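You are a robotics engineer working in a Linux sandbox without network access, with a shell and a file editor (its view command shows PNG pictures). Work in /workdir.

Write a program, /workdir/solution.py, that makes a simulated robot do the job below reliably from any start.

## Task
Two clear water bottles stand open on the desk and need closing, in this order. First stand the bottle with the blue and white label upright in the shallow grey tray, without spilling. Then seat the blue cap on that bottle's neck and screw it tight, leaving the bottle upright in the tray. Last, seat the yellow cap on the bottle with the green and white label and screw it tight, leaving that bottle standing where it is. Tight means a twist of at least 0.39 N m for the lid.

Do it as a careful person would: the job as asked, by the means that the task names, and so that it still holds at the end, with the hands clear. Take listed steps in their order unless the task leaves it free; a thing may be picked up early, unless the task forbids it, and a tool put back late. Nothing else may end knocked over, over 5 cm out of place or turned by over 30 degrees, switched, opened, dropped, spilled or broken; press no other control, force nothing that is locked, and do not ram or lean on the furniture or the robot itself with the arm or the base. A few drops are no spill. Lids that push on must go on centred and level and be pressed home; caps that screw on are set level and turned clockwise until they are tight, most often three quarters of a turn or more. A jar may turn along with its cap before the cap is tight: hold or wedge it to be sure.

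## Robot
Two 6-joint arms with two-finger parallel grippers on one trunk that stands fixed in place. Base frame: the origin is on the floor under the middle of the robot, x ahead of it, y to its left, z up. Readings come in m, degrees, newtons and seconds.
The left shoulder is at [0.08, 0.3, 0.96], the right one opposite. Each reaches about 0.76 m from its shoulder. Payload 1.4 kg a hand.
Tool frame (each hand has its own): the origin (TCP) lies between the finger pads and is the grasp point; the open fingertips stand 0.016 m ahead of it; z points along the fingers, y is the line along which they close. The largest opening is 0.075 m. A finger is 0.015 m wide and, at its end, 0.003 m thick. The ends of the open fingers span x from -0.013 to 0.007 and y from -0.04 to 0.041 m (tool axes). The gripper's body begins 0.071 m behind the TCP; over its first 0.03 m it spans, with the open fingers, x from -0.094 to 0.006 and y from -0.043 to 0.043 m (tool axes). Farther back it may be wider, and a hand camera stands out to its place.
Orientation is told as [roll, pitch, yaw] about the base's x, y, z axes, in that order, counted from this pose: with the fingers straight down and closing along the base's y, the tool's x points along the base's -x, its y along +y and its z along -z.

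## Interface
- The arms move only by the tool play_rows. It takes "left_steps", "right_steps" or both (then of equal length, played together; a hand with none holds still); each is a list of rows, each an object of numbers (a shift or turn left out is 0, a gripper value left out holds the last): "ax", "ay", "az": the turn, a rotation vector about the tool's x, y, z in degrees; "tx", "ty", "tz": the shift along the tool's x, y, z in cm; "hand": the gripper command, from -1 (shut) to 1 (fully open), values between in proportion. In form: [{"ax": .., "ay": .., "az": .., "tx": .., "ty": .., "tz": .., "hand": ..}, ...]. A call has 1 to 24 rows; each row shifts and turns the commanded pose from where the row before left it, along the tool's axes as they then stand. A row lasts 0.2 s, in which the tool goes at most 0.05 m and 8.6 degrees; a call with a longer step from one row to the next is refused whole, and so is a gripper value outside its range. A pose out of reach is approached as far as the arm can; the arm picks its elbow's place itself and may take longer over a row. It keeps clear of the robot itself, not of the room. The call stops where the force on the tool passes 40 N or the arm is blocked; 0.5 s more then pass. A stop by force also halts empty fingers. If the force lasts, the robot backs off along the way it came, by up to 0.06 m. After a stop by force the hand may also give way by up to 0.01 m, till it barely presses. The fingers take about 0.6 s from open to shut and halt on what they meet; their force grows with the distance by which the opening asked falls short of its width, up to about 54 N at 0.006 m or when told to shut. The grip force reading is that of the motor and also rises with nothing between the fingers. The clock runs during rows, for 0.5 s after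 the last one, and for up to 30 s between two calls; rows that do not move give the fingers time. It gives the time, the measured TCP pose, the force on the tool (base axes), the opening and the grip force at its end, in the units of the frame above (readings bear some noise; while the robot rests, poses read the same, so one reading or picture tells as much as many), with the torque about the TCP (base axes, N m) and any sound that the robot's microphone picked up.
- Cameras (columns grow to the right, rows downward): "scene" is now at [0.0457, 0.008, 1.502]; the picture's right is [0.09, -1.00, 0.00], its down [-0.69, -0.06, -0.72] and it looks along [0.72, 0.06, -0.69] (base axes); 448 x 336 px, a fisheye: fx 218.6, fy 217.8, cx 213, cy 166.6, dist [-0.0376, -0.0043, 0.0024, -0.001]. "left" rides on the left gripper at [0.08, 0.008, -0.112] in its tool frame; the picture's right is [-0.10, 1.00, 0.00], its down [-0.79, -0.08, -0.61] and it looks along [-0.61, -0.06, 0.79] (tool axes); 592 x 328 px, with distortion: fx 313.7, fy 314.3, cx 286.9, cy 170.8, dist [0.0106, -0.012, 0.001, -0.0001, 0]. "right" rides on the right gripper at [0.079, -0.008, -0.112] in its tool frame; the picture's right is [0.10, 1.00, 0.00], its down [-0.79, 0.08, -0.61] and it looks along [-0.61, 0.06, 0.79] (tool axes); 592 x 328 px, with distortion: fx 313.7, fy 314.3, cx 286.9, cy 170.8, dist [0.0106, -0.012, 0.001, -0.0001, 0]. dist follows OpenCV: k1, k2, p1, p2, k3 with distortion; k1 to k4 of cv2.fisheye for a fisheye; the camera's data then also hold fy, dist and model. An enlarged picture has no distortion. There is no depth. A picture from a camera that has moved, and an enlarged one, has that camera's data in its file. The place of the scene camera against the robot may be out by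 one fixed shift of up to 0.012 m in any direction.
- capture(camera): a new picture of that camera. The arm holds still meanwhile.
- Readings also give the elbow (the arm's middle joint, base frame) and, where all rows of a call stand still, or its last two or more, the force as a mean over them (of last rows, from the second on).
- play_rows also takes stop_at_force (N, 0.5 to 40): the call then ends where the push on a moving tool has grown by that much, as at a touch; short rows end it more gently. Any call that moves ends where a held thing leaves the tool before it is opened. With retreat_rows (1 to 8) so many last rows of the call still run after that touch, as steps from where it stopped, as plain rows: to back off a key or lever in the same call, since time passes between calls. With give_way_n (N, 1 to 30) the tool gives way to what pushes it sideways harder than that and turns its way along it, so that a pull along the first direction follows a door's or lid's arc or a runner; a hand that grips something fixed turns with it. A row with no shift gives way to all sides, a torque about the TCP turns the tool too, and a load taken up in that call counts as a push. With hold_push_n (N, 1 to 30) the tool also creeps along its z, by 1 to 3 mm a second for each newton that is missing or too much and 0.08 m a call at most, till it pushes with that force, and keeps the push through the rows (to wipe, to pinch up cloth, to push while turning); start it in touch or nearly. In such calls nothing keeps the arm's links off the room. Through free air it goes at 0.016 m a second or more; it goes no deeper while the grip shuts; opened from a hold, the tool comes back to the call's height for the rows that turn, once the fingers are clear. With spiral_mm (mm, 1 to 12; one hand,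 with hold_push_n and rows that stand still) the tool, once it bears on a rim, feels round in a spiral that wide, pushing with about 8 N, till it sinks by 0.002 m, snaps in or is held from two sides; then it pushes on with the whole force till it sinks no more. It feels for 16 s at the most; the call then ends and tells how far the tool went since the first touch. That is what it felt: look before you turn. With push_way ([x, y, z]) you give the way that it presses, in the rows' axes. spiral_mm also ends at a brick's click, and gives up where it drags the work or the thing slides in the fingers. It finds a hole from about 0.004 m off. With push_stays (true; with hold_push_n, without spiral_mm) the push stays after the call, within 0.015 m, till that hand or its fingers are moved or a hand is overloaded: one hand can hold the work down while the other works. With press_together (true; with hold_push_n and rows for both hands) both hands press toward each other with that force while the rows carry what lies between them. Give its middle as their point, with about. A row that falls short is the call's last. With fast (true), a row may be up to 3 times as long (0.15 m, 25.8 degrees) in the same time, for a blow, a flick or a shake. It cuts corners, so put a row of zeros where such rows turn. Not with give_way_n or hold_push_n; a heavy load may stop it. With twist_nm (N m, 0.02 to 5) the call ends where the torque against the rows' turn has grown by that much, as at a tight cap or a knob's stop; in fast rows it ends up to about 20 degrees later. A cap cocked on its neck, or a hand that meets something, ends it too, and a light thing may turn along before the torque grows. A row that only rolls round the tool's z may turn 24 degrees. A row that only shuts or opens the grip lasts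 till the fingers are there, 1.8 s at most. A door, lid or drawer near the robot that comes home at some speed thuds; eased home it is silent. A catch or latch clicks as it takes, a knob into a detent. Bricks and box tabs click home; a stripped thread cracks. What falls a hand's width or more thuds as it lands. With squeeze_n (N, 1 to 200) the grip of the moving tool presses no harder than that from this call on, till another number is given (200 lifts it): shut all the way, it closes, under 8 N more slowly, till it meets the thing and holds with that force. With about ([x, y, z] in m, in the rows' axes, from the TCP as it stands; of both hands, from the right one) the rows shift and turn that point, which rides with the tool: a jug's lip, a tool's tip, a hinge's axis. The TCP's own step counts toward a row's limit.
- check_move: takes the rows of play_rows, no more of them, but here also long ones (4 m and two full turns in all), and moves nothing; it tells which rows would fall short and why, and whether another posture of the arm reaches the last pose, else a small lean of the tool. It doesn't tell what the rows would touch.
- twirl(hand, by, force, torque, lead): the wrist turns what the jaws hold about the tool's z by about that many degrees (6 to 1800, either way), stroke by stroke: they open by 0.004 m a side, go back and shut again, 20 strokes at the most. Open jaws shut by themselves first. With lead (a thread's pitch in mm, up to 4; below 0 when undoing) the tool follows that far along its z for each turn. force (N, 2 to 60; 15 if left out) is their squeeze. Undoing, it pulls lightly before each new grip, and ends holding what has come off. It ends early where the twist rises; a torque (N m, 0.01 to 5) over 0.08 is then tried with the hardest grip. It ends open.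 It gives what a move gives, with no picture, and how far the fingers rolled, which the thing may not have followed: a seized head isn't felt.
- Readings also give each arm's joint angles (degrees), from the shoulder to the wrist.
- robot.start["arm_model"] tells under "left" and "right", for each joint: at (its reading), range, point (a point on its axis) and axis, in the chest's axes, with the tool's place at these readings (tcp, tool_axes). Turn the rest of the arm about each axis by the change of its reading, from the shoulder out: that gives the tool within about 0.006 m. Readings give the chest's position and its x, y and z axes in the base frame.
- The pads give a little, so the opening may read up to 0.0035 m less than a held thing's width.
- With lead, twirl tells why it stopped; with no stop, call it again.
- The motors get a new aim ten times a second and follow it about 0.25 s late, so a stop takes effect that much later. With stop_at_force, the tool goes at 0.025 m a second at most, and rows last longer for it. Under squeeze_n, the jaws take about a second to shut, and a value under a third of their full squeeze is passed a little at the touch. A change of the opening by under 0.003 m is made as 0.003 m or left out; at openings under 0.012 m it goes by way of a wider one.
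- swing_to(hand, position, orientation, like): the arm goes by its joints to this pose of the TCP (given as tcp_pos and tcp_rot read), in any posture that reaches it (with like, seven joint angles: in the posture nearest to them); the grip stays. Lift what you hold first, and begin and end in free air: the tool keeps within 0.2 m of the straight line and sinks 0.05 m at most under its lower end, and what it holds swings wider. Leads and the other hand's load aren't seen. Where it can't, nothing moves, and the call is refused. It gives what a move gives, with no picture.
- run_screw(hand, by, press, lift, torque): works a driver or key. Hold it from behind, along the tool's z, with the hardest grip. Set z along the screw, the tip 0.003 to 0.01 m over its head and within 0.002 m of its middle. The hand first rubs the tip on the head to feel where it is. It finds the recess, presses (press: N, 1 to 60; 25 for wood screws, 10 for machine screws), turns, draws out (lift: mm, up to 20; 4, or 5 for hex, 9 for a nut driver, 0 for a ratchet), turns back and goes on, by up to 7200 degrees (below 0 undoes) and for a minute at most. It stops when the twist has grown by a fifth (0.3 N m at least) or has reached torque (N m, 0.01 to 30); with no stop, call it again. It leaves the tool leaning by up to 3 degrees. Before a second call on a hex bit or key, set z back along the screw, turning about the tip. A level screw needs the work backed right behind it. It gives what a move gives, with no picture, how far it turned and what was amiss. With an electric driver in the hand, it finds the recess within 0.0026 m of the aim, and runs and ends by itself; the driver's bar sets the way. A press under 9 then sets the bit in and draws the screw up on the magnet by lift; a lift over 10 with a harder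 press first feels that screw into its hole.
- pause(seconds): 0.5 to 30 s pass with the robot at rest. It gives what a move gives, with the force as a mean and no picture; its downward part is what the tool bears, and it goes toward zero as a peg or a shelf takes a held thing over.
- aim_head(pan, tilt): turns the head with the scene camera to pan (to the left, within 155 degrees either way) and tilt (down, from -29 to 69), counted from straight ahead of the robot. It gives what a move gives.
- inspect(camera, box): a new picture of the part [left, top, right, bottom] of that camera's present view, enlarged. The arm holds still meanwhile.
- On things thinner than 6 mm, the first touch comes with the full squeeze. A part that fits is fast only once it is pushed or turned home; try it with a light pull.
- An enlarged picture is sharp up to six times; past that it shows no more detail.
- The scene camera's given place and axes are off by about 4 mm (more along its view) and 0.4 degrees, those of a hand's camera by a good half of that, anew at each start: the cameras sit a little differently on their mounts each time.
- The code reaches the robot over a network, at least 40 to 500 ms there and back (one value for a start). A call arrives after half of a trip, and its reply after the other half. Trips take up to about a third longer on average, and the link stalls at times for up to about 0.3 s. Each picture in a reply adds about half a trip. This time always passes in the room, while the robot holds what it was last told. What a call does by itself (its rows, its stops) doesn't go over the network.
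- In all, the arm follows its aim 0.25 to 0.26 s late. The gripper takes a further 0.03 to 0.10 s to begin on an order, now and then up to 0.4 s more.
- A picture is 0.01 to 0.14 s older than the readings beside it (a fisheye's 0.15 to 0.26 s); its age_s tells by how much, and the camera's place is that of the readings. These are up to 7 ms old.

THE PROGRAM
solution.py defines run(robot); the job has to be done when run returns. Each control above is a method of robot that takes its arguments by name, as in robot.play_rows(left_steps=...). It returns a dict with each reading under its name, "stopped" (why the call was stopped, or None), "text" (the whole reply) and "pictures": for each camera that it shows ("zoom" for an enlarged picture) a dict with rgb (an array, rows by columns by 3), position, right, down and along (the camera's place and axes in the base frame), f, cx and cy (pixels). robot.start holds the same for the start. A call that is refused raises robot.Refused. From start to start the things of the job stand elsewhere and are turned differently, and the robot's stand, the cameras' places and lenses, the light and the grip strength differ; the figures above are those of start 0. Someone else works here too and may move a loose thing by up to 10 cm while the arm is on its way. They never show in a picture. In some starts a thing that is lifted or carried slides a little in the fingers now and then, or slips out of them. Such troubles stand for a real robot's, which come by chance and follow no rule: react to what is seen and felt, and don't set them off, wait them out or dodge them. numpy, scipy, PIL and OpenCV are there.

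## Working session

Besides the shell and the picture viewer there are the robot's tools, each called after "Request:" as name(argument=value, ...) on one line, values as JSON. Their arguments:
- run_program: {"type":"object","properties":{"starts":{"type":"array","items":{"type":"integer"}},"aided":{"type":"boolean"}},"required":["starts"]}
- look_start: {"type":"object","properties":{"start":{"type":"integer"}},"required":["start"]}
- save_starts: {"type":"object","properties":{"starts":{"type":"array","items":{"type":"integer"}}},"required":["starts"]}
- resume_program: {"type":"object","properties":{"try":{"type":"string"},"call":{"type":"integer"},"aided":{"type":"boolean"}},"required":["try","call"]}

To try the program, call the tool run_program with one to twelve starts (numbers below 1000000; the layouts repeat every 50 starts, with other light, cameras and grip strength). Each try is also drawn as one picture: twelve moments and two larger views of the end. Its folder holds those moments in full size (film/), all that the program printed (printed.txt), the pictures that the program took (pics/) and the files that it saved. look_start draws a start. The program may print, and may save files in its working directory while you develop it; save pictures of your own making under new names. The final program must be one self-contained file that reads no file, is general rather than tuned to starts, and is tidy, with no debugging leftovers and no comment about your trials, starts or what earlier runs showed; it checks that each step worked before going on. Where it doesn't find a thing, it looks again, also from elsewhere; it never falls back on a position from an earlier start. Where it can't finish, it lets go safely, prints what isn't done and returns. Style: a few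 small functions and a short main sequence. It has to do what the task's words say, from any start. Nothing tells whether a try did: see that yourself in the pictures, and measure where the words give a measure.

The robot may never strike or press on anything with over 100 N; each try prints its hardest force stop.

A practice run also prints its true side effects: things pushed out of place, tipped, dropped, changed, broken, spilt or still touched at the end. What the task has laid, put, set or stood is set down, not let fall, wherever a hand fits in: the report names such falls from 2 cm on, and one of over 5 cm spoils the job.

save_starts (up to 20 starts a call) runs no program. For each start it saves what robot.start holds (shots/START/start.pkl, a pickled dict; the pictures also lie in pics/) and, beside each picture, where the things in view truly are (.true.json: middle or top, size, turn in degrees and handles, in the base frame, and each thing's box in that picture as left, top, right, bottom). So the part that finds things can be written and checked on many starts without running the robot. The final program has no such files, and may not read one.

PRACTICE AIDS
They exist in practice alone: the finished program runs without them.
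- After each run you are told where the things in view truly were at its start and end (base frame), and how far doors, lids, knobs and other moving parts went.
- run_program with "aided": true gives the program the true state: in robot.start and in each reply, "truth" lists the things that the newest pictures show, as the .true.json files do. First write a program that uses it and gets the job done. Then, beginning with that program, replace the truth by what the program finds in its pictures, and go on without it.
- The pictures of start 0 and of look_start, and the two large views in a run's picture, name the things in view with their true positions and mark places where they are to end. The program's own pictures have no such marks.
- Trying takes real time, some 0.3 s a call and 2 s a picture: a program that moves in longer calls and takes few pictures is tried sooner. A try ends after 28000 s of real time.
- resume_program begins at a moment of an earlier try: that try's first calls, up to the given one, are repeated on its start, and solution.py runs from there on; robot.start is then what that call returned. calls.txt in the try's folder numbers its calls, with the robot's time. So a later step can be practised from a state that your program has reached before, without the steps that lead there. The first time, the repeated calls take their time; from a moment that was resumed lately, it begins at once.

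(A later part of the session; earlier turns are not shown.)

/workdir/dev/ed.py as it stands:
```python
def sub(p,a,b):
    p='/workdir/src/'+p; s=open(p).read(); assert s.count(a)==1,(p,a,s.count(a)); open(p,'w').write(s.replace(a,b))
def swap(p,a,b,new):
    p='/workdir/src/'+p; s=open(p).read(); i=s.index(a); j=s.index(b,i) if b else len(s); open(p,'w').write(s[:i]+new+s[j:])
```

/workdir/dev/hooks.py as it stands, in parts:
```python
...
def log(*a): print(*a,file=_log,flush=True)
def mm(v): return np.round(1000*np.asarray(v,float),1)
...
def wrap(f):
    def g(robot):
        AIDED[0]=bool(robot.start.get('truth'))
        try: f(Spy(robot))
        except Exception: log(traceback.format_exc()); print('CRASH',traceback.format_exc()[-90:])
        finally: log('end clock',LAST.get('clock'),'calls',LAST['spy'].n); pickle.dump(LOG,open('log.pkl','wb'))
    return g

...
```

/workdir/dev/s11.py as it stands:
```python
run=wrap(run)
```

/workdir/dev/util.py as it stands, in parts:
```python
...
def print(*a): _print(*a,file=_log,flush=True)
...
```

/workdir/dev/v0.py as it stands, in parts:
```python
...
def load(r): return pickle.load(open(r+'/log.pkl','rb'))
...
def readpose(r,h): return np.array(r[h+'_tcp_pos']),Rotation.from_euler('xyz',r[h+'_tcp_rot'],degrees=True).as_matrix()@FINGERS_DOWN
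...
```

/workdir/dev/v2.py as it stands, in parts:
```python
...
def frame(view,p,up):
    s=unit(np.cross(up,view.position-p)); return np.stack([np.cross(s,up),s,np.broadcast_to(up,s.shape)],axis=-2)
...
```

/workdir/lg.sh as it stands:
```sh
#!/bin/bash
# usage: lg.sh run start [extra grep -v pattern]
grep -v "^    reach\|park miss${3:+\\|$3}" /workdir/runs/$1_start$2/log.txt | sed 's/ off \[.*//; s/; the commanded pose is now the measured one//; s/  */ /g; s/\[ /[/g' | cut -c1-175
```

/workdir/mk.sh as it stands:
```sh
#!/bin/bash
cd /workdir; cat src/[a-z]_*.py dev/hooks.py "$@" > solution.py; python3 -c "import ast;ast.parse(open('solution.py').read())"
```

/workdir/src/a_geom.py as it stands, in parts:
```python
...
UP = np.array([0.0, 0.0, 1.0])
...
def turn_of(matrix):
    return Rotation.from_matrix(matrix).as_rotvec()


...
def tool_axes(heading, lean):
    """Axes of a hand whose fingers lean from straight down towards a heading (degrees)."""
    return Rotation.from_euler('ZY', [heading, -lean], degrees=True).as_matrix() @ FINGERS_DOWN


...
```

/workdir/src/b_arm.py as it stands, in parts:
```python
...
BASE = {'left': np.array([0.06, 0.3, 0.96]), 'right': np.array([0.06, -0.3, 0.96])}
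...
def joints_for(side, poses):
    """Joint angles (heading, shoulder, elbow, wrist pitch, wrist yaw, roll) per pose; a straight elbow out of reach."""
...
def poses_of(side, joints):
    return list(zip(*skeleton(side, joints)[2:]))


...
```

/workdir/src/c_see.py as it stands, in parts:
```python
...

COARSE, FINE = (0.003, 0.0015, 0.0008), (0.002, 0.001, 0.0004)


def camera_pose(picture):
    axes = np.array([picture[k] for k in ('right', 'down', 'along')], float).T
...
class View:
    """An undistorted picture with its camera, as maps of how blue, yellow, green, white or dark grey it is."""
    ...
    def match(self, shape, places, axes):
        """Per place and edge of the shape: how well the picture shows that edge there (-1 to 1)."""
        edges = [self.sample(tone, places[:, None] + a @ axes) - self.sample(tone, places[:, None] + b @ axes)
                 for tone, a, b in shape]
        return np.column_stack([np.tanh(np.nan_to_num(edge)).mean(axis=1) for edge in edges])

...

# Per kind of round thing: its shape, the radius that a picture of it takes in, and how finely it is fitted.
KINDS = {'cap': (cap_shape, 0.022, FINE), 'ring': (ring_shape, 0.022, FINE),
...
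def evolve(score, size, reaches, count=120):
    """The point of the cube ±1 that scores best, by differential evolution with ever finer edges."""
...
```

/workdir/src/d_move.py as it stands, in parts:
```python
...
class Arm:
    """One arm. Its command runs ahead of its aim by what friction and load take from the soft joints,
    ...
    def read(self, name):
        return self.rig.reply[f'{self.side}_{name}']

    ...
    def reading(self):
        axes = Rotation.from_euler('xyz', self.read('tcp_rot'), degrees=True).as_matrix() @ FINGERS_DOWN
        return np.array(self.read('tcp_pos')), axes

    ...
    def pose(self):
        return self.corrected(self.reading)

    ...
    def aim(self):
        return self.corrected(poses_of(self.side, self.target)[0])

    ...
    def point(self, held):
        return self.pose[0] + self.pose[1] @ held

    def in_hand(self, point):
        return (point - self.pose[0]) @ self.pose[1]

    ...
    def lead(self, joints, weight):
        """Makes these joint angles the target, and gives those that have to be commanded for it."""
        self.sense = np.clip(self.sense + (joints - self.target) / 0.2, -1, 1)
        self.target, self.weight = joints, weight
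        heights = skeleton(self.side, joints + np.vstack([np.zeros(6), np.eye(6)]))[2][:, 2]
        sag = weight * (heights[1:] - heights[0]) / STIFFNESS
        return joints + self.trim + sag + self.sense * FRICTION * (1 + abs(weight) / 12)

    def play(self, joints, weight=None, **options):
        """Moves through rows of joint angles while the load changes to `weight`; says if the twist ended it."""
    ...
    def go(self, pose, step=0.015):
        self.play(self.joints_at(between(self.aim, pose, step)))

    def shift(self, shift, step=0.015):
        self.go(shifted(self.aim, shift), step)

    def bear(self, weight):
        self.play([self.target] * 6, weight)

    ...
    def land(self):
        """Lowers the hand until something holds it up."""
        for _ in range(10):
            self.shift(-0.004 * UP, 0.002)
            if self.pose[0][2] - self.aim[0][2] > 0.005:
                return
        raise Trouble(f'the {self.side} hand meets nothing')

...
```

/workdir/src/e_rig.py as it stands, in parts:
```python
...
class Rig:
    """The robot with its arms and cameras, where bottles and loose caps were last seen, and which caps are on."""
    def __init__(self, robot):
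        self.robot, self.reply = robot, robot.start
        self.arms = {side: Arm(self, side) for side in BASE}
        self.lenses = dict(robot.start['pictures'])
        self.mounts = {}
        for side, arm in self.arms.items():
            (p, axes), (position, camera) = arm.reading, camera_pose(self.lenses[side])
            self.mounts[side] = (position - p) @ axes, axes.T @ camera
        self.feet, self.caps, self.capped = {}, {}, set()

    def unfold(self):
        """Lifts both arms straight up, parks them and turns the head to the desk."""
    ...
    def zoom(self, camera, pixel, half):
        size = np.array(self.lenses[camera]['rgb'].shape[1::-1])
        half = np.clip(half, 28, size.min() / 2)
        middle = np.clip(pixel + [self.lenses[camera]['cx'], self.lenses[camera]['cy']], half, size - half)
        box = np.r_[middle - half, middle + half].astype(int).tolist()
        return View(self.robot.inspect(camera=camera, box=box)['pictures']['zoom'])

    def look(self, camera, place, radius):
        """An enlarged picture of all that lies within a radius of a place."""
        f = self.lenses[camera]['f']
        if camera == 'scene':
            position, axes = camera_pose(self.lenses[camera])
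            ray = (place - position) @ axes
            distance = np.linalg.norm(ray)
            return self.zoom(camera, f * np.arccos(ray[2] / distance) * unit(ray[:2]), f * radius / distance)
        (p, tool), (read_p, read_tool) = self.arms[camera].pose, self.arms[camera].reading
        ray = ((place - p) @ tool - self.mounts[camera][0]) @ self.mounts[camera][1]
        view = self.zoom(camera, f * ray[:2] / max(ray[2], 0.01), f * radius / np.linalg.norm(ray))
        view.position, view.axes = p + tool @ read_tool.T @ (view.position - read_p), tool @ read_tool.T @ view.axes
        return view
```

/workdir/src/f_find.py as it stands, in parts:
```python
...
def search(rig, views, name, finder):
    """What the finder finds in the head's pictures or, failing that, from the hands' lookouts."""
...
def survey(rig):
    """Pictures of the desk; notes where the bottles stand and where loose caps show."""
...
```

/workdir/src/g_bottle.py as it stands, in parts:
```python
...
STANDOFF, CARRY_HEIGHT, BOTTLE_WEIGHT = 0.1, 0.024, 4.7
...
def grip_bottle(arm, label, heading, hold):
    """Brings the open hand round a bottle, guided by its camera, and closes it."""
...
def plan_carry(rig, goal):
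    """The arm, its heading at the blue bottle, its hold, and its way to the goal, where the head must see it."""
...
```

```bash
cd /workdir && cat > /tmp/e.py <<'E'
exec(open('/workdir/dev/ed.py').read())
sub('c_see.py','''# Per kind of round thing''','''def finger_shape(reach):
    """The outline of the open fingers as the hand's camera sees it, in the tool frame."""
    edges = []
    for corners, out in ((FINGER_INNER, -1), (FINGER_OUTER, 1)):
        line = np.vstack([np.linspace(a, b, 6) for a, b in zip(corners, corners[1:])])
        off = np.array([0, out * reach, 0])
        edges += [('white', (line + off) * [1, side, 1], (line - off) * [1, side, 1]) for side in (-1, 1)]
    return edges


# Per kind of round thing''')
sub('c_see.py','''COARSE, FINE = (0.003, 0.0015, 0.0008), (0.002, 0.001, 0.0004)
''','''COARSE, FINE = (0.003, 0.0015, 0.0008), (0.002, 0.001, 0.0004)
FINGER_INNER = [(0.004, 0.0373, 0.0135), (-0.005, 0.0374, 0.0135), (-0.023, 0.0367, -0.0145)]
FINGER_OUTER = [(0.008, 0.0403, 0.0085), (0.008, 0.0438, -0.0125), (0.008, 0.055, -0.0405)]
''')
open('/workdir/src/c_see.py','a').write('''

def mount_error(view, pose):
    """How far a hand's camera truly sits from its given place (tool frame), by where it shows the open fingers."""
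    def quality(x, reach):
        return view.match(finger_shape(reach), pose[0] - x @ box, pose[1].T).mean(axis=1)

    box = view.box(pose[0], 0.014, 0.008)
    best = evolve(quality, 3, FINE)
    log('mount', mm(best @ box @ pose[1]), quality(best[None], FINE[-1]).round(2))
    return best @ box @ pose[1] * (quality(best[None], FINE[-1]) > 0.2)
''')
swap('e_rig.py','        self.mounts = {}','        self.feet, self','''        self.mounts = {}  # per hand: its camera's place and axes in the tool frame
        for side, arm in self.arms.items():
            view, (p, axes) = View(self.lenses[side]), arm.reading
            self.mounts[side] = (view.position - p) @ axes + mount_error(view, arm.reading), axes.T @ view.axes
''')
swap('e_rig.py',"        (p, tool), (read_p",None,'''        arm, (mount, axes) = self.arms[camera], self.mounts[camera]
        ray = (arm.in_hand(place) - mount) @ axes
        view = self.zoom(camera, f * ray[:2] / max(ray[2], 0.01), f * radius / np.linalg.norm(ray))
        view.position, view.axes = arm.point(mount), arm.pose[1] @ arm.reading[1].T @ view.axes
        return view
''')
E
python3 /tmp/e.py; cat dev/state.py | head -30; python3 - <<'E'
import pickle,numpy as np
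exec(open('/workdir/dev/v0.py').read())
L=load('/workdir/runs/027_start6')
for side in ('left','right'):
    M=np.array([(np.array(e['pic']['position'])-readpose(e['read'],side)[0])@readpose(e['read'],side)[1] for e in L if e['cam']==side]); print(side,(M.mean(0)*1000).round(2),(M.std(0)*1000).round(2))
    d=pickle.load(open('shots/6/start.pkl','rb')); p,ax=readpose(d,side); print((np.array(d['pictures'][side]['position'])-p)@ax*1000)
E
cat > solution.py <<'E'
import numpy as np
from scipy.spatial.transform import Rotation
def run(robot):
    r=robot.start; ax=Rotation.from_euler('xyz',r['right_tcp_rot'],degrees=True).as_matrix()@np.diag([-1.,1,-1]); u=np.array([0,0,1.])@ax
    z0=r['right_tcp_pos'][2]; j0=np.array(r['right_joint angles'])
    for k in range(9):
        r=robot.play_rows(right_steps=[dict(tx=.3*u[0],ty=.3*u[1],tz=.3*u[2])]*3)
        print(9*(k+1),round(1000*(r['right_tcp_pos'][2]-z0),1),r['right_wrist_force'],(np.array(r['right_joint angles'])-j0).round(1),r['stopped'])
        if r['stopped']: print(r['text'][:900]); break
E
```

```text
import base64,zlib
ST=pickle.loads(zlib.decompress(base64.b64decode(b'eJzt1Wt4VdWZAODcuYzVqgzyWKbqyAgKCkhFsNadijVoGsV4GQVHGpKTnGiSgzknhShYfCwG9KA+smlGbRUFESqigjoq6AanqDiCKFaLl9ESLERGQUtREWVOLvjYEfDXtH/e98fJ+nL2t75vr7XO3lPyZjV3yWo3OeyXzquvrqsK0z3rGmrHN54wtjxRHzuhtqEmVV1WX1/WGKYPGFsfK0/UJVP1DeWpcGaYzm+/Mkx3qavouGRmWJw1NRyRPS5sCkvDfsXZxblTw3h+Or8i1Tg+1paSUzksnD6t49vcdPap4TnnnHP27oz2j+KsVDhu+oheT878cuyOueuD5OiP0zeevjjo9fZ5Xc+d82EQZr5O58VjNRVhPC/epa1YvNvXSx2cSd6y+6C7mo+4INj1cOyWoT/5UXTFsy+tHpO8qSM5P5kqq0+F8Zx0QbK8rKasPtNU/MC/bit+yDebGtG196q733v0sqOXh9dnrkrnphLj99ND+T3b7r2zYn2w6IbP3upz9MNB99fnjP9R962dN1BWX5sM21e8JlaZ6hglqytiYXxQOresunY/E1915ncKHx2wPnjhuB0LL1i8OBi0aN2RPVZ0TLyXrOLc69vzRo7pNuziN15rjXo2vrapedrK4MaCwp4rD9sQnJ91zcfz5qwIZnbPm3HajVuD6MlFN61a8nj087Mmfbps9IZo2+3Nwc+GVZ96RtM/XnLN0PejtjrXZ3a8PFFbW1a3v214/leP7V5TtD44ufrkza9+sDhYPOnzLses/fZOF/7T1rfej1qjWb8Ytyo+emUwfuDaTdEPNwQ/vmv678uHrAgG/LL7oP4ztgYvxJ46+qTznojWbRw8ZuK1G6KStYsvnHxfPDojN3XQsd/7qtOCCbHqqngqLMrqlDkCsbpkbC+dF3R0PujdUW9ct3PLxiDrhZuPyJ2wNshaXbqq/3+sD2a/mb6iy6ZN0ZRZEz4+fsf8aMr9a6YlB7zRuamp+r1u3J5Jl3za447XNq4MBk869d+2xF+NfrC978vDzngpGjzk6affHL482N543ptPv7Ik6vWHMaOHHfVw+6QN6fz69uYzJyR+Yvyy+JB9L3fw6D+8MyFrfTB5YNBcPGRJkPrBmh0Nb2z51uXuMfXZ64Y9siqqvezqodk/b4kuS7zfvX7m5mD0H5tu7fnlM9HO0sriNytbg7w3Tuv5q3cy2/DQiy9O3/VhdMNh1ffPuLQ+iJ1407rztr/UudzxH++7w6q6JacP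67E+qGrI+7jkzCXBvJKlqaoHvr3Dun+/9KFjSl+IFi/cPm/GpJZox4GrDn3hus3Ba813z79m/O+iiRc3Dv2grDU4ecwpq7PWbAie33Trdye/92E0Zt3ZFy2ovzi68a6VO6cvWLunw3O/OgnxUfvero4rtkWdf4P/G/favXLJpMc3f/X/9pv4133PV75r83HvHXFPMLOkqOCDyleDL6cOn3dQt+XRn5b/peSnVzwTzX/u0weuLlka1X//uXfOPva+ju1vSOdm9r/9+VBQ03ZoO54a+cnyWF2sfdh1fCJZnapO1O3nh3jIvU+tOOyYOcHxI3pv2TD08OjcwkPL/nPdJ53Pw44Dtu/s5558fEbBtouiv16ArKyOQ1+RmLC/0olr81bePLg1Glg3J3tZfmmw9vcX/c/ApS1RR+mymkTmfbPv7M6rOxs/O9ozW3t2dmVYVHjF+UPapHPKJ2aiy2d3/MBzyhszUcW6zu8q26Irht+WcXum4+rk3m43r6PmkReumD/3nMI50T9/saPh3V9fGZWdeOGg4xaUB7sWfPRKybhRnZ3XJipiNZmnYGV1Mh5rjGXehGVVsbHJsChYeW1Bn7cHfi+zcVXjvlmmZFR2yfLMDTa1v3MaBn/9VThpb6/C07M2FmQBAAAAAAAAAAAAAAAAAAAAAAAAAAAAAAAAAAAAAAAAAAAAAAAAAAAAAAAAAAAAAAAAAAAAAAAAAAAAAAAAAAAAAAAAAAAAAAAAAAAAAAAAAAAAAAAAAAAAAAAAAAAAAAAAAAAAAAAAAAAAAAAAAAAAAAAAAAAAAAAAAAAAAAAAAAAAAAAAAAAAAAAAAAAAAAAAAAAAAAAAAAAAAAAAAAAAAAAAAAAAAAAAAAAAAAAAAAAAAAAAAAAAAAAAAAAAAAAAAAAAAAAAAAAAAAAAAAAAAAAAAAAAAAAAAAAAAAAAAAAAAAAAAAAAAAAAAAAAAAAAAAAAAAAAAAAAAAAAAAAAAAAAAAAAAAAAAAAAAAAAAAAAAAAAAAAAAAAAAAAAAAAAAAAAAAAAAAAAAAAAAAAAAAAAAAAAAAAAAAAAAAAAAAAAAAAAAAAAAAAAAAAAAAAAAAAAAAAAAAAAAAAAAAAAAAAAAAAAAAAAAAAAAAAAAAAAAAAAAAAAAAAAAAAAAAAAAAAAAAAAAAAAAAAAAAAAAAAAAAAAAAAAAAAAAAAAAAAAAAAAAAAAAAAAAAAAAAAAAAAAAMD/h1lrsjsGYSoc15DOr6+uiqfCyWG/dNfxiWR1qjpRF8bz4l2Ks6aG8W5NYWnYrzi7ODcTHDx9RK8tG4YevnzMq8Hnl9au/HLxumjz5f13NL+9NWibbM9c+85+u0/BtbNGLI3mn7T6h+e8vDUYWDcne1l+fdSenVeRmLC/0u+cO6O57pDW4KPtZ19y/bDHggtK+86e/lBLZ+mymkRd1X6y/3zT+ak+zS3BVc8de8qt//VgcMbOD7YsH97aXjo+v6gweceQNumc8olhUeGVH1a2yUSNmSh2yW0Zt6dzKtui5NwXM1Zn+q1O7u1m8zsq9ru7asn7yUenBjuvuXxZaua0aNeCj14pGTcqOH5E77ZVjPZsSEf/tYmKWE2YLqgvq6guywzyy6piY5NhUXDPRws+31RzY/yxb1QqGZldMiqnOLcpjD81/fQpLV3/XkcKAAAAAAAAAAAAAAAAAAAAAAAAAAAAAAAAAAAAAAAAAAAAAAAAAAAAAAAAAAAAAAAAAAAAAAAAAAAAAAAAAAAAAAAAAAAAAAAAAAAAAAAAAAAAAAAAAAAAAAAAAAAAAAAAAAAAAAAAAAAAAAAAAAAAAAAAAAAAAAAAAAAAAAAAAAAAAAAAAAAAAAAAAAAAAAAAAAAAAAAAAAAAAAAAAAAAAAAAAAAAAAAAAAAAAAAAAAAAAAAAAAAAAAAAAAAAAAAAAAAAAAAAAAAAAAAAAAAAAAAAAAAAAAAAAAAAAAAAAAAAAAAAAAAAAAAAAAAAAAAAAAAAAAAAAAAAAAAAAAAAAAAAAAAAAAAAAAAAAAAAAAAAAAAAAAAAAAAAAAAAAAAAAAAAAAAAAAAAAAAAAAAAAAAAAAAAAAAAAAAAAAAAAAAAAAAAAAAAAAAAAAAAAAAAAAAAAAAAAAAAAAAAAAAAAAAAAAAAAAAAAAAAAAAAAAAAAAAAAAAAAAAAAAAAAAAAAAAAAAAAAAAAAAAAAAAAAAAAAAAAAAAAAAAAAAAAAAAAAAAAAAAAAAAAAAAAAAAAAAAAAAAAAAAAAAAAAAAAAAAAAAAAAAAAAAAAAAAAAAAAAAAAAAAAAAAAAAAAAAAAAAAAAAAAAAAAAAAAAAAAAAAAAAAAAAAAAAAAAAAAAAAAAAAAAAAAAAAAAAAAAAAAAAAAAAAAAAAAAAAAAAAA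AAAAAAAAAAAAAAAAAAAAAAAAAACAv5FZq7M7BmEqHNeQzquJVabCyWG/dNfxiWR1qjpRF8bz4l2Ks6aG8W5NYWnYrzi7ODcTHDx9RK++g7su7D361WBR0R+v6rFoXfBQ7qZ0vw+2Bm1zpfPrq6viqf1kH7/4N1vve3ZpkNO/qef6NVuDM/+lIef2rld3ZOdVJCbsr/TEq+4dMKJ3a9A68oTdR33xWPTbn11Q2nd2S2fpsppEXdV+svvvaH57ZlNLcPPGj494JfFgdN3An87rfmZr1JYdn19UmLxjSJt0TvnEsKjwyg8r22SixkwUu+S2jNvTOZVtUXLuixmrM/1WJ/d2s/kdFfvdXbXk/eSjU4Od11y+LDVzWrRrwUevlIwbFRw/oveWDUMPj/bsR0f/tYmKWE2YLqgvq6guywzyy6piY5NhUfDrhV0HH9PaGH/sG5VKRmaXjMopzm0K409NP31KS9e/14kCAAAAAAAAAAAAAAAAAAAAAAAAAAAAAAAAAAAAAAAAAAAAAAAAAAAAAAAAAAAAAAAAAAAAAAAAAAAAAAAAAAAAAAAAAAAAAAAAAAAAAAAAAAAAAAAAAAAAAAAAAAAAAAAAAAAAAAAAAAAAAAAAAAAAAAAAAAAAAAAAAAAAAAAAAAAAAAAAAAAAAAAAAAAAAAAAAAAAAAAAAAAAAAAAAAAAAAAAAAAAAAAAAAAAAAAAAAAAAAAAAAAAAAAAAAAAAAAAAAAAAAAAAAAAAAAAAAAAAAAAAAAAAAAAAAAAAAAAAAAAAAAAAAAAAAAAAAAAAAAAAAAAAAAAAAAAAAAAAAAAAAAAAAAAAAAAAAAAAAAAAAAAAAAAAAAAAAAAAAAAAAAAAAAAAAAAAAAAAAAAAAAAAAAAAAAAAAAAAAAAAAAAAAAAAAAAAAAAAAAAAAAAAAAAAAAAAAAAAAAAAAAAAAAAAAAAAAAAAAAAAAAAAAAAAAAAAAAAAAAAAAAAAAAAAAAAAAAAAAAAAAAAAAAAAAAAAAAAAAAAAAAAAAAAAAAAAAAAAAAAAAAAAAAAAAAAAAAAAAAAAAAAAAAAAAAAAAAAAAAAAAAAAAAAAAAAAAAAAAAAAAAAAAAAAAAAAAAAAAAAAAAAAAAAAAAAAAAAAAAAAAAAAAAAAAAAAAAAAAAAAAAAAAAAAAAAAAAAAAAAAAAAAAAAAAAAAAAAAAAAAAAAAAAAAAAAAAAAAAAAAAAAAAAAAADgb2TWn7I7BmEqHNfQkC6oTTTUpZLh5LBffFA8L96lOGtqGO/WFJaG/Yqzi3MzwcHTR/Sa/5NbvrvltEeCO9+9Z+KCyVOC+eMPjbrcvyxqm2UvWcW517fnjSzoe0C/FUc8EX35ePODEwa0Roc+f9SuI69tiW4puHpt8g9bg7P+e9VBrz+3JHqwz/19T/l8UdSzx9LnX28uDA7o/dvBC29rib7T/fXhVxW3Bm11MlNetu8Oc9ZtPOvUmkeCB5qOeH5ayy+iPttzuiXCb+9w2xnD+39y0BNBj8Z5R35xbGvU55ny3839ZUtU+8Wk9NxMhzs+mTP73dlLgq5Dxmw6fMCDwa0HtizdfWJpNPjANy+e8JuWaHvwlz83jdzTYUM6rzIWS7UtZzpvXE1DLNx3x31iL8/4bMI7wUndtxQuWP5wVPr496duOW9z+0zp/Kr6WKxuP9nl92y7986K9cGiGz57q8/RDwdfz87sa3ZdWFzYcML/AmGWh7A=')))
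def restore(robot):
    g=Rig.__new__(Rig); g.robot=robot; g.reply=robot.pause(seconds=.5); vars(g).update(ST['rig']); g.arms={s:Arm(g,s) for s in BASE}
    for s,a in g.arms.items(): vars(a).update(ST['arms'][s])
    return g
left [  79.62    7.97 -112.23] [0.31 0.25 0.25]
[  79.7534    7.9201 -112.448 ]
right [  79.8    -7.91 -111.82] [0.18 0.25 0.23]
[  79.5925   -8.1416 -111.5244]
```

Request:
resume_program(try="027_start0", call=26, aided=true)

```text
start 0: the program ran to its end; ended at 49 s after 9 calls; force stops 0; side effects: water bottle is still touched; picture: runs/028_start0/film.png
truly, at the start (base frame, m): water bottle middle [0.607, 0.088, 0.866], turned -7.0 degrees; grey battery tray top [0.53, -0.16, 0.763], turned 0.0 degrees; water bottle middle [0.53, 0.276, 0.866], turned -46.0 degrees; grey battery tray middle [0.53, -0.16, 0.766], turned 0.0 degrees; lid middle [0.63, -0.24, 0.766], turned -90.0 degrees; green practice board middle [0.745, -0.085, 0.774], turned -90.0 degrees; steel board holder middle [0.745, -0.085, 0.767], turned -90.0 degrees; soldering iron middle [0.811, -0.205, 0.799], turned -90.0 degrees; soldering iron rest middle [0.81, -0.19, 0.783], turned -90.0 degrees; top desk drawer middle [0.635, -0.569, 0.618], slid to 0.0 (shut 0.0, open 0.36)
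truly, at the end (base frame, m): water bottle middle [0.589, 0.078, 0.869], turned -10.0 degrees; water bottle middle [0.53, 0.276, 0.866], turned -46.0 degrees; lid middle [0.63, 0.23, 0.766], turned -90.0 degrees; test button middle [0.776, 0.088, 0.78], slid to -0.0 (shut 0.0, open 0.002); yellow battery tester middle [0.795, 0.105, 0.774], turned -94.0 degrees; green practice board middle [0.745, -0.085, 0.774], turned -90.0 degrees; steel board holder middle [0.745, -0.085, 0.767], turned -90.0 degrees; grey battery tray middle [0.53, -0.16, 0.766], turned 0.0 degrees; first bay contact spring middle [0.826, -0.02, 0.791], slid to -0.0 (shut 0.0, open 0.002); white battery charger middle [0.87, -0.035, 0.777], turned -88.0 degrees; soldering iron rest middle [0.81, -0.19, 0.783], turned -90.0 degrees; experiment board middle [0.85, 0.31, 0.78], turned -87.0 degrees; soldering iron middle [0.811, -0.205, 0.799], turned -90.0 degrees; board power switch middle [0.791, 0.407, 0.782], slid to 0.0 (shut 0.0, open 0.012)
truly, parts that move: top desk drawer slides from 0 (shut) to 360 (open) mm: 0 at the start, 0 to 0 on the way, 0 at the end; test button slides from 0 (shut) to 2 (open) mm: -0 at the start, -0 to -0 on the way, -0 at the end; first bay contact spring slides from 0 (shut) to 2 (open) mm: -0 at the start, -0 to -0 on the way, -0 at the end; board power switch slides from 0 (shut) to 12 (open) mm: 0 at the start, 0 to 0 on the way, 0 at the end
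9 0.7 [-2.5, -1.6, -0.9] [ 0.  -0.1  0.  -0.2  0.4  0.   0. ] None
18 2.1 [1.6, 0.3, -5.2] [-0.1 -0.5  0.  -0.4  1.7 -0.1  0. ] None
27 2.1 [1.4, 0.6, -3.8] [ 0.  -1.1  0.  -0.5  3.6 -0.1  0. ] None
36 2.3 [1.6, 0.3, -4.7] [ 0.  -1.9  0.  -0.6  5.8 -0.1  0.1] None
45 2.9 [0.6, -0.6, -6.3] [ 0.  -2.6  0.  -0.6  8.  -0.1  0.1] None
54 3.9 [2.1, 1.5, -6.2] [ 0.  -3.4  0.  -0.8 10.2 -0.2  0.1] None
63 4.5 [1.3, 0.3, -5.5] [ 0.  -4.1  0.  -0.9 12.2 -0.2  0.1] None
72 5.3 [0.0, -0.3, -6.7] [-0.1 -4.7  0.  -1.3 14.6 -0.3  0.1] None
81 6.2 [-4.9, -3.2, -6.2] [ 0.  -5.4  0.  -1.5 16.9 -0.3  0.1] None
```

```bash
cd /workdir && cat > solution.py <<'E'
def run(robot):
    print('\n'.join(l for l in robot.start['text'].split('\n') if not l.startswith(('left','chest','head')))[:1200])
E
./lg.sh 027 0 "stops so far" | sed -n '1,14p;22,40p'; python3 - <<'E'
exec(open('/workdir/dev/v0.py').read())
L=load('/workdir/runs/027_start0')
for e in L:
    if 20<e['n']<75 and e['cam']=='right': print(e['n'],e['tag'],[e['read']['right_'+k] for k in('tcp_pos','tcp_rot','joint angles','wrist_force')])
E
```

```text
 route left 8 [477.1 477.1 510.5]
 route right 8 [491.6 472.1 472.1]
 find blue [606. 95.8 849.5] [0.5 -0.7] [0.43 0.59 0.25 0.77 0.62]
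 find cap blue [628. -232.5 766.2] [0.79 0.91 0.7 ]
 find green [530.4 285.4 849.5] [0.6 -0.6] [0.27 0.53 0.29 0.62 0.35]
 find cap yellow [633.2 240.3 766.2] [0.61 0.7 0.58]
 find tray [529.8 -152.6 760. ] [1. -0. 0.] [0.89 0.86 0.84 0.93]
 placed [76.2 248.4 0. ]
 PEEK bottle-tray [77. 248. 100.] tilt 0 [0.76, 0.973]
carry plan 0.0471 right 0.0 (75, 0.1) [0. 0. 0.]
 route right 32 [472. 59.8 59.8]
 see bottle [21] [-15.6 -2.3 13.8] [-1.6 -3.5] [0.55 0.78 0.62 0.25 0.34] tool [-18.9 7. 82.6]
 see bottle [24] [1.2 0.4 1. ] [-0.4 -1. ] [0.61 0.78 0.48 0.23 0.35] tool [-5.1 0.6 56.4]
 width 0.0623 miss [-1.4 1.1 -1.9]
 find tray [529.7 -152.6 760. ] [1. -0.002 0. ] [0.89 0.86 0.85 0.93]
 placed [64. 243.3 0. ]
 PEEK bottle-tray [64. 242. 100.] tilt 0 [0.76, 0.973]
carry plan 0.0471 right 0.0 (75, 0.1) [0. 0. 0.]
 route right 32 [466.1 59.8 59.8]
 see bottle [48] [-15.8 -1.6 14.4] [-1.8 -3.8] [0.55 0.75 0.47 0.24 0.34] tool [-21.5 7.1 82.4]
 see bottle [50] [0.7 -0.6 0.4] [-0.1 -0.8] [0.61 0.77 0.5 0.19 0.33] tool [-5.7 -0.5 56.3]
 width 0.0617 miss [-0.9 1.7 0.2]
 PEEK bottle-tray [62. 246. 122.] tilt 0 [0.781, 0.994]
 slide -0.5 0.62 miss [-0.6 -0.4 -1.3] 0.0617
 slide -0.5 0.63 miss [-0.1 -0. 1.6] 0.0617
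 slide -1.0 0.61 miss [0.3 -0.3 0.5] 0.0617
 slide -0.5 0.63 miss [0.6 0.1 0.3] 0.0617
 slide -0.5 0.63 miss [1.3 -0. -0.3] 0.0617
 slide -0.5 0.6 miss [1.2 0.5 1.5] 0.0617
 slide -1.0 0.55 miss [0.8 0.5 0.5] 0.0617
 slide -0.5 0.57 miss [2.3 -0.2 0.2] 0.0617
 over: tray [0.9 -0.1 0. ] [0.24 0.85 0.62 0.37] bottle [-2.9 10.7 -2.4] [2.5 -3.3] [0.38 0.42 0.36 0.76 0.55]
 PEEK bottle-tray [-6. 10. 127.] tilt 3 [0.784, 1.002]
21 align/see/zoom [[0.5261, 0.0379, 0.8649], [1.3, -76.0, 34.9], [35.8, 40.8, 0.0, 113.4, -50.1, 89.6, 0.2], [-5.8, -4.8, 4.2]]
24 align/see/zoom [[0.5466, 0.0608, 0.8699], [6.6, -77.5, 29.3], [36.6, 44.9, 0.0, 105.2, -47.7, 90.4, 1.6], [-3.2, -3.4, 1.4]]
48 align/see/zoom [[0.5137, 0.0326, 0.8636], [-0.4, -75.6, 37.0], [36.1, 39.0, 0.0, 117.0, -51.7, 89.6, -0.2], [-2.5, -2.6, 3.1]]
50 align/see/zoom [[0.5332, 0.0559, 0.869], [6.6, -77.7, 29.7], [37.0, 43.2, 0.0, 109.4, -50.2, 90.6, 1.6], [-5.1, -4.6, 3.2]]
56 carry/slide/zoom [[0.5792, 0.0887, 0.8952], [10.6, -78.6, 25.8], [36.7, 48.7, 0.0, 91.4, -38.8, 90.1, 2.1], [1.9, -0.4, -7.1]]
58 carry/slide/zoom [[0.5695, 0.0536, 0.8918], [9.5, -78.2, 30.1], [32.9, 44.3, 0.0, 100.5, -43.1, 83.3, 0.6], [6.4, 5.2, -6.3]]
60 carry/slide/zoom [[0.56, 0.0191, 0.8929], [8.9, -78.0, 33.6], [28.9, 40.1, 0.0, 107.9, -45.9, 76.5, -1.0], [5.1, 3.7, -6.5]]
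62 carry/slide/zoom [[0.5505, -0.016, 0.8926], [8.5, -78.4, 37.1], [24.2, 36.9, 0.0, 114.5, -49.2, 68.9, -2.8], [2.4, 1.5, -9.5]]
64 carry/slide/zoom [[0.5407, -0.0507, 0.8937], [8.4, -78.3, 40.0], [19.3, 33.8, 0.0, 119.6, -50.1, 61.3, -4.7], [4.7, 3.3, -7.2]]
66 carry/slide/zoom [[0.5317, -0.086, 0.8919], [8.8, -78.2, 42.7], [13.7, 31.8, 0.0, 123.3, -50.4, 53.0, -7.2], [4.5, 2.4, -5.6]]
68 carry/slide/zoom [[0.5229, -0.1207, 0.8929], [9.2, -77.9, 45.1], [8.1, 29.7, 0.0, 125.5, -48.1, 45.0, -10.3], [7.1, 2.9, -9.1]]
70 carry/slide/zoom [[0.5123, -0.1548, 0.8927], [8.8, -77.7, 48.7], [2.3, 28.0, 0.0, 126.7, -43.9, 36.4, -15.1], [2.9, 0.6, -6.7]]
```

Request:
resume_program(try="027_start0", call=28)

```text
start 0: the program ran to its end; ended at 42 s after 0 calls; force stops 0; side effects: water bottle is still touched; picture: runs/029_start0/film.png
truly, at the start (base frame, m): water bottle middle [0.607, 0.088, 0.866], turned -7.0 degrees; grey battery tray top [0.53, -0.16, 0.763], turned 0.0 degrees; water bottle middle [0.53, 0.276, 0.866], turned -46.0 degrees; grey battery tray middle [0.53, -0.16, 0.766], turned 0.0 degrees; lid middle [0.63, -0.24, 0.766], turned -90.0 degrees; green practice board middle [0.745, -0.085, 0.774], turned -90.0 degrees; steel board holder middle [0.745, -0.085, 0.767], turned -90.0 degrees; soldering iron middle [0.811, -0.205, 0.799], turned -90.0 degrees; soldering iron rest middle [0.81, -0.19, 0.783], turned -90.0 degrees; top desk drawer middle [0.635, -0.569, 0.618], slid to 0.0 (shut 0.0, open 0.36)
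truly, at the end (base frame, m): water bottle middle [0.6, 0.086, 0.868], turned -8.0 degrees; water bottle middle [0.53, 0.276, 0.866], turned -46.0 degrees; lid middle [0.63, 0.23, 0.766], turned -90.0 degrees; test button middle [0.776, 0.088, 0.78], slid to -0.0 (shut 0.0, open 0.002); yellow battery tester middle [0.795, 0.105, 0.774], turned -94.0 degrees; green practice board middle [0.745, -0.085, 0.774], turned -90.0 degrees; steel board holder middle [0.745, -0.085, 0.767], turned -90.0 degrees; first bay contact spring middle [0.826, -0.02, 0.791], slid to -0.0 (shut 0.0, open 0.002); grey battery tray middle [0.53, -0.16, 0.766], turned 0.0 degrees; yellow bell button middle [0.802, 0.273, 0.779], slid to -0.0 (shut 0.0, open 0.002); white battery charger middle [0.87, -0.035, 0.777], turned -88.0 degrees; servo dial middle [0.802, 0.32, 0.79], turned to 0.0 degrees (shut 0.0, open 180.0); experiment board middle [0.85, 0.31, 0.78], turned -87.0 degrees; motor switch middle [0.793, 0.369, 0.782], slid to 0.0 (shut 0.0, open 0.012); soldering iron rest middle [0.81, -0.19, 0.783], turned -90.0 degrees; board power switch middle [0.791, 0.407, 0.782], slid to 0.0 (shut 0.0, open 0.012)
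truly, parts that move: top desk drawer slides from 0 (shut) to 360 (open) mm: 0 at the start, 0 to 0 on the way, 0 at the end; test button slides from 0 (shut) to 2 (open) mm: -0 at the start, -0 to -0 on the way, -0 at the end; yellow bell button slides from 0 (shut) to 2 (open) mm: -0 at the start, -0 to -0 on the way, -0 at the end; servo dial turns from 0 (shut) to 180 (open) degrees: 0 at the start, 0 to 0 on the way, 0 at the end; motor switch slides from 0 (shut) to 12 (open) mm: 0 at the start, 0 to 0 on the way, 0 at the end; board power switch slides from 0 (shut) to 12 (open) mm: 0 at the start, 0 to 0 on the way, 0 at the end; first bay contact spring slides from 0 (shut) to 2 (open) mm: -0 at the start, -0 to -0 on the way, -0 at the end
clock: 42.2
right_tcp_pos: [0.5881, 0.0885, 0.8741]
right_tcp_rot: [8.0, -75.1, 27.5]
right_wrist_force: [-0.9, 0.0, -1.2]
right_moment: [-0.08, 0.07, -0.05]
right_gripper_width: 0.0617
right_gripper_force: 40.5
right_joint angles: [36.3, 51.9, 0.0, 86.8, -34.0, 90.5, 2.3]
right_elbow: [0.2439, -0.165, 1.1229]
right joints allow a turn about the tool's z of: [110.0, -120.0]
stops so far: 1
stopped in row 8 (right hand): the arm was blocked; the commanded pose is now the measured one
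```

```bash
cd /workdir && cat > dev/x1.py <<'E'
def _run(robot):
    g=Rig.__new__(Rig); g.robot=robot; g.reply=robot.start; g.arms={s:Arm(g,s) for s in BASE}
    a=g.arms['right']; a.sense=np.array([0,-1,0,0,0,0.]); a.command=poses_of('right',a.lead(a.target,4.7))[0]
    z0=a.pose[0][2]
    def say(t): print(t,mm(a.pose[0][2]-z0),mm(a.aim[0]-a.pose[0]),mm(np.linalg.norm(a.command[0]-a.pose[0])))
    for k in range(4): a.shift(.00599*UP,.003); say('up')
    try:
        a.play([a.target]*12); say('still')
        a.shift(.012*UP,.001); say('slow up')
        a.shift(-.02*UP,.002); say('slow down')
        a.shift(.0239*UP,.003); say('up 8')
    except Trouble as t: print(t)
run=wrap(_run)
E
./mk.sh dev/x1.py
```

```text
(no output)
```

Request:
resume_program(try="027_start0", call=27)

```text
start 0: the program ran to its end; ended at 43 s after 3 calls; force stops 0; side effects: water bottle is still touched; picture: runs/030_start0/film.png
truly, at the start (base frame, m): water bottle middle [0.607, 0.088, 0.866], turned -7.0 degrees; grey battery tray top [0.53, -0.16, 0.763], turned 0.0 degrees; water bottle middle [0.53, 0.276, 0.866], turned -46.0 degrees; grey battery tray middle [0.53, -0.16, 0.766], turned 0.0 degrees; lid middle [0.63, -0.24, 0.766], turned -90.0 degrees; green practice board middle [0.745, -0.085, 0.774], turned -90.0 degrees; steel board holder middle [0.745, -0.085, 0.767], turned -90.0 degrees; soldering iron middle [0.811, -0.205, 0.799], turned -90.0 degrees; soldering iron rest middle [0.81, -0.19, 0.783], turned -90.0 degrees; top desk drawer middle [0.635, -0.569, 0.618], slid to 0.0 (shut 0.0, open 0.36)
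truly, at the end (base frame, m): water bottle middle [0.606, 0.09, 0.867], turned -8.0 degrees; water bottle middle [0.53, 0.276, 0.866], turned -46.0 degrees; test button middle [0.776, 0.088, 0.78], slid to -0.0 (shut 0.0, open 0.002); yellow battery tester middle [0.795, 0.105, 0.774], turned -94.0 degrees; green practice board middle [0.745, -0.085, 0.774], turned -90.0 degrees; steel board holder middle [0.745, -0.085, 0.767], turned -90.0 degrees; grey battery tray middle [0.53, -0.16, 0.766], turned 0.0 degrees; yellow bell button middle [0.802, 0.273, 0.779], slid to -0.0 (shut 0.0, open 0.002); white battery charger middle [0.87, -0.035, 0.777], turned -88.0 degrees; servo dial middle [0.802, 0.32, 0.79], turned to 0.0 degrees (shut 0.0, open 180.0); experiment board middle [0.85, 0.31, 0.78], turned -87.0 degrees; motor switch middle [0.793, 0.369, 0.782], slid to 0.0 (shut 0.0, open 0.012); soldering iron rest middle [0.81, -0.19, 0.783], turned -90.0 degrees; board power switch middle [0.791, 0.407, 0.782], slid to 0.0 (shut 0.0, open 0.012); soldering iron middle [0.811, -0.205, 0.799], turned -90.0 degrees; red led module middle [0.977, 0.25, 0.766], turned -90.0 degrees
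truly, parts that move: top desk drawer slides from 0 (shut) to 360 (open) mm: 0 at the start, 0 to 0 on the way, 0 at the end; test button slides from 0 (shut) to 2 (open) mm: -0 at the start, -0 to -0 on the way, -0 at the end; yellow bell button slides from 0 (shut) to 2 (open) mm: -0 at the start, -0 to -0 on the way, -0 at the end; servo dial turns from 0 (shut) to 180 (open) degrees: 0 at the start, 0 to 0 on the way, 0 at the end; motor switch slides from 0 (shut) to 12 (open) mm: 0 at the start, 0 to 0 on the way, 0 at the end; board power switch slides from 0 (shut) to 12 (open) mm: 0 at the start, 0 to 0 on the way, 0 at the end
up 0.4 [-0.1  0.1  5.6] 73.3
up 0.4 [-0.4 -0.3 11.6] 80.7
CRASH 
<run_path>.Trouble: the right arm was stopped in row 2 (right hand): the arm was blocked
```

```bash
cd /workdir && cat > dev/x2.py <<'E'
def _run(robot):
    rig=Rig(robot); rig.unfold()
    views = survey(rig); tray = search(rig, views, 'tray', find_tray)
    a, heading, hold, way = plan_carry(rig, tray[0])
    grip_bottle(a, 'blue', heading, hold)
    z0=a.pose[0][2]
    def say(t): log(t,mm(a.pose[0][2]-z0),mm(a.aim[0]-a.pose[0]),'dist',mm(np.linalg.norm(a.command[0]-a.reading[0])),'ang',np.degrees(np.linalg.norm(turn_of(a.command[1]@a.reading[1].T))).round(1),(joints_for(a.side,[a.command])[0]-a.joints).round(1),a.sense)
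    say('grip'); a.bear(BOTTLE_WEIGHT); say('bear')
    try:
        for k in range(12): a.shift(.002*UP,.003); say('up')
        a.play([a.target]*12); say('still')
        for k in range(10): a.play([a.target],a.weight+.5); say(f'weight {a.weight}')
        a.play([a.target]*4,4.7); say('back')
        a.shift(-.03*UP); say('down')
        for k in range(30): a.play([a.target],a.weight-.7); say(f'weight {a.weight}')
    except Trouble as t: log(t)
run=wrap(_run)
E
sed -i 's/^run=wrap(run)$/_main=run; run=wrap(run)/' dev/hooks.py; ./mk.sh dev/x2.py
```

```text
(no output)
```

Request:
run_program(starts=[0], aided=true)

```text
start 0: the program ran to its end; ended at 42 s after 29 calls; force stops 0; side effects: water bottle is still touched; picture: runs/031_start0/film.png
truly, at the start (base frame, m): water bottle middle [0.607, 0.088, 0.866], turned -7.0 degrees; grey battery tray top [0.53, -0.16, 0.763], turned 0.0 degrees; water bottle middle [0.53, 0.276, 0.866], turned -46.0 degrees; grey battery tray middle [0.53, -0.16, 0.766], turned 0.0 degrees; lid middle [0.63, -0.24, 0.766], turned -90.0 degrees; green practice board middle [0.745, -0.085, 0.774], turned -90.0 degrees; steel board holder middle [0.745, -0.085, 0.767], turned -90.0 degrees; soldering iron middle [0.811, -0.205, 0.799], turned -90.0 degrees; soldering iron rest middle [0.81, -0.19, 0.783], turned -90.0 degrees; top desk drawer middle [0.635, -0.569, 0.618], slid to 0.0 (shut 0.0, open 0.36)
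truly, at the end (base frame, m): water bottle middle [0.606, 0.09, 0.867], turned -7.0 degrees; water bottle middle [0.53, 0.276, 0.866], turned -46.0 degrees; lid middle [0.63, 0.23, 0.766], turned -90.0 degrees; tester contact spring middle [0.771, 0.132, 0.785], slid to -0.0 (shut 0.0, open 0.002); yellow battery tester middle [0.795, 0.105, 0.774], turned -94.0 degrees; green practice board middle [0.745, -0.085, 0.774], turned -90.0 degrees; steel board holder middle [0.745, -0.085, 0.767], turned -90.0 degrees; grey battery tray middle [0.53, -0.16, 0.766], turned 0.0 degrees; white battery charger middle [0.87, -0.035, 0.777], turned -88.0 degrees; yellow propeller middle [0.9, 0.22, 0.806], turned to -0.0 degrees (shut 0.0, open 360.0); experiment board middle [0.85, 0.31, 0.78], turned -87.0 degrees; motor switch middle [0.793, 0.369, 0.782], slid to 0.0 (shut 0.0, open 0.012); soldering iron rest middle [0.81, -0.19, 0.783], turned -90.0 degrees; board power switch middle [0.791, 0.407, 0.782], slid to 0.0 (shut 0.0, open 0.012); soldering iron middle [0.811, -0.205, 0.799], turned -90.0 degrees; blue nine volt battery middle [0.897, 0.411, 0.801], turned -87.0 degrees
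truly, parts that move: top desk drawer slides from 0 (shut) to 360 (open) mm: 0 at the start, 0 to 0 on the way, 0 at the end; test button slides from 0 (shut) to 2 (open) mm: -0 at the start, -0 to -0 on the way, -0 at the end; first bay contact spring slides from 0 (shut) to 2 (open) mm: -0 at the start, -0 to -0 on the way, -0 at the end; second bay contact spring slides from 0 (shut) to 2 (open) mm: -0 at the start, -0 to -0 on the way, -0 at the end; yellow propeller turns from 0 (shut) to 360 (open) degrees: -0 at the start, -0 to -0 on the way, -0 at the end; tester contact spring slides from 0 (shut) to 2 (open) mm: -0 at the start, -0 to -0 on the way, -0 at the end; motor switch slides from 0 (shut) to 12 (open) mm: 0 at the start, 0 to 0 on the way, 0 at the end; board power switch slides from 0 (shut) to 12 (open) mm: 0 at the start, 0 to 0 on the way, 0 at the end
```

```bash
cd /workdir && ./lg.sh 031 0 find
```

```text
mount [-0.3 1.8 0.2] [0.54]
mount [-2.1 -1.4 1.6] [0.6]
 route left 8 [477.1 477.1 510.5]
 route right 8 [493. 471.3 471.3]
carry plan 0.0471 right 0.0 (75, 0.1) [0. 0. 0.]
 route right 32 [471.1 59.8 59.8]
 see bottle [21] [-13.3 -2.8 16.2] [-1.5 -3.2] [0.54 0.78 0.64 0.26 0.35] tool [-22. 4.8 83.4]
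 see bottle [23] [0.9 0.5 0.3] [-0.5 -1. ] [0.62 0.79 0.49 0.22 0.4 ] tool [-4.7 0.3 57.7]
 width 0.062 miss [-0.6 0.5 0.6]
grip 0.0 [-0.6 0.5 0.6] dist 6.0 ang 0.7 [0.2 0.7 -0.5 0.6 -0.2 0.1] [0.5312 1. -1. 1. 0.394 0.9733]
bear 3.2 [-1.3 -0.1 -2.6] dist 49.3 ang 8.1 [0.3 -1.1 -1.7 -5.4 -0.3 0.3] [0.5312 1. -1. 1. 0.394 0.9733]
up 4.3 [-1.3 -0.1 -1.7] dist 62.9 ang 9.3 [0.3 -2.3 -1.7 -5.2 -0.2 0.2] [0.5312 -0.3533 -1. 1. 0.394 0.9733]
 [29] play_rows stops so far: 1 | stopped in row 1 (right hand): the arm was blocked
the right arm was stopped in row 1 (right hand): the arm was blocked
end clock 41.6 calls 29
```

```bash
cd /workdir && cat > dev/x3.py <<'E'
def _run(robot):
    rig=Rig(robot); a=rig.arms['right']
    def say(t): log(t,mm(a.pose[0]),'dist',mm(np.linalg.norm(a.command[0]-a.reading[0])),'ang',np.degrees(np.linalg.norm(turn_of(a.command[1]@a.reading[1].T))).round(1),(joints_for(a.side,[a.command])[0]-a.joints).round(1),a.read('wrist_force'))
    a.go((np.array([.56,-.36,.80]),tool_axes(-7,5))); a.land()
    try:
        for k in range(12): a.play([a.target],a.weight-1); 
        for k in range(25): a.play([a.target],a.weight-.4); say('press')
    except Trouble as t: log(t)
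    a.shift(.05*UP)
run=wrap(_run)
E
./mk.sh dev/x3.py
```

```text
(no output)
```

Request:
run_program(starts=[0], aided=true)

```text
start 0: the program ran to its end; ended at 46 s after 47 calls; force stops 0; side effects: none; picture: runs/032_start0/film.png
truly, at the start (base frame, m): water bottle middle [0.607, 0.088, 0.866], turned -7.0 degrees; grey battery tray top [0.53, -0.16, 0.763], turned 0.0 degrees; water bottle middle [0.53, 0.276, 0.866], turned -46.0 degrees; grey battery tray middle [0.53, -0.16, 0.766], turned 0.0 degrees; lid middle [0.63, -0.24, 0.766], turned -90.0 degrees; green practice board middle [0.745, -0.085, 0.774], turned -90.0 degrees; steel board holder middle [0.745, -0.085, 0.767], turned -90.0 degrees; soldering iron middle [0.811, -0.205, 0.799], turned -90.0 degrees; soldering iron rest middle [0.81, -0.19, 0.783], turned -90.0 degrees; top desk drawer middle [0.635, -0.569, 0.618], slid to 0.0 (shut 0.0, open 0.36)
truly, at the end (base frame, m): water bottle middle [0.607, 0.088, 0.866], turned -7.0 degrees; grey battery tray top [0.53, -0.16, 0.763], turned 0.0 degrees; water bottle middle [0.53, 0.276, 0.866], turned -46.0 degrees; lid middle [0.63, -0.24, 0.766], turned -90.0 degrees; grey battery tray middle [0.53, -0.16, 0.766], turned 0.0 degrees; top desk drawer middle [0.635, -0.569, 0.618], slid to 0.0 (shut 0.0, open 0.36); soldering iron middle [0.811, -0.205, 0.799], turned -90.0 degrees; soldering iron rest middle [0.81, -0.19, 0.783], turned -90.0 degrees; empty white reel middle [0.685, -0.645, 0.772], turned -70.0 degrees; green practice board middle [0.745, -0.085, 0.774], turned -90.0 degrees; steel board holder middle [0.745, -0.085, 0.767], turned -90.0 degrees; kitchen scale middle [0.86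, -0.52, 0.769], turned -90.0 degrees; soldering iron lead middle [0.923, -0.334, 0.766]; mug middle [0.78, -0.72, 0.807], turned -120.0 degrees; middle desk drawer middle [0.635, -0.569, 0.403], slid to 0.0 (shut 0.0, open 0.36)
truly, parts that move: top desk drawer slides from 0 (shut) to 360 (open) mm: 0 at the start, 0 to 0 on the way, 0 at the end; middle desk drawer slides from 0 (shut) to 360 (open) mm: 0 at the start, 0 to 0 on the way, 0 at the end
```

```bash
cd /workdir && ./lg.sh 032 0 find | tail -12
```

```text
press [553.3 -359.5 770.3] dist 85.8 ang 6.0 [0. 7.4 4.8 -6.2 -0.5 0.6] [2.8, 0.0, 22.9]
press [552.9 -358.9 770. ] dist 87.1 ang 6.2 [-0. 7.8 4.2 -5.9 -0.5 0.7] [2.1, -0.5, 25.0]
press [553.4 -358.8 769.9] dist 88.9 ang 6.2 [-0.1 7.4 5.4 -6.6 -0.5 0.7] [-4.5, 1.0, 24.4]
press [553.2 -358.8 769.6] dist 90.2 ang 6.4 [-0.1 7.6 5.2 -6.5 -0.5 0.7] [0.7, 0.4, 24.8]
press [552.6 -358.9 769.2] dist 91.3 ang 6.4 [-0.1 7.9 5. -6.5 -0.5 0.7] [2.1, -1.2, 25.0]
press [553. -358.5 769.6] dist 93.5 ang 6.8 [-0.1 8.4 4.5 -6.1 -0.5 0.7] [-4.3, -0.6, 25.2]
press [553. -358.8 769.5] dist 95.1 ang 6.9 [-0.1 8.5 4.6 -6.2 -0.4 0.7] [-3.8, -0.6, 25.1]
press [553.1 -358.5 769.4] dist 96.8 ang 7.1 [-0.1 8.6 4.7 -6.3 -0.5 0.7] [-3.4, 0.4, 26.7]
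press [553.1 -359.2 769.2] dist 98.3 ang 7.1 [-0.1 8.5 5.4 -6.7 -0.4 0.6] [-6.2, 1.0, 27.7]
press [551.9 -359.2 768. ] dist 98.5 ang 7.1 [-0.1 8.8 4.8 -6.6 -0.3 0.7] [2.6, -0.7, 26.4]
 [47] play_rows right hand out of reach, approached as far as the arm can: row 5 (row 5: the arm can't take that pose from this posture; short by 0.003 m and 0.0 degrees)
end clock 45.6 calls 47
```

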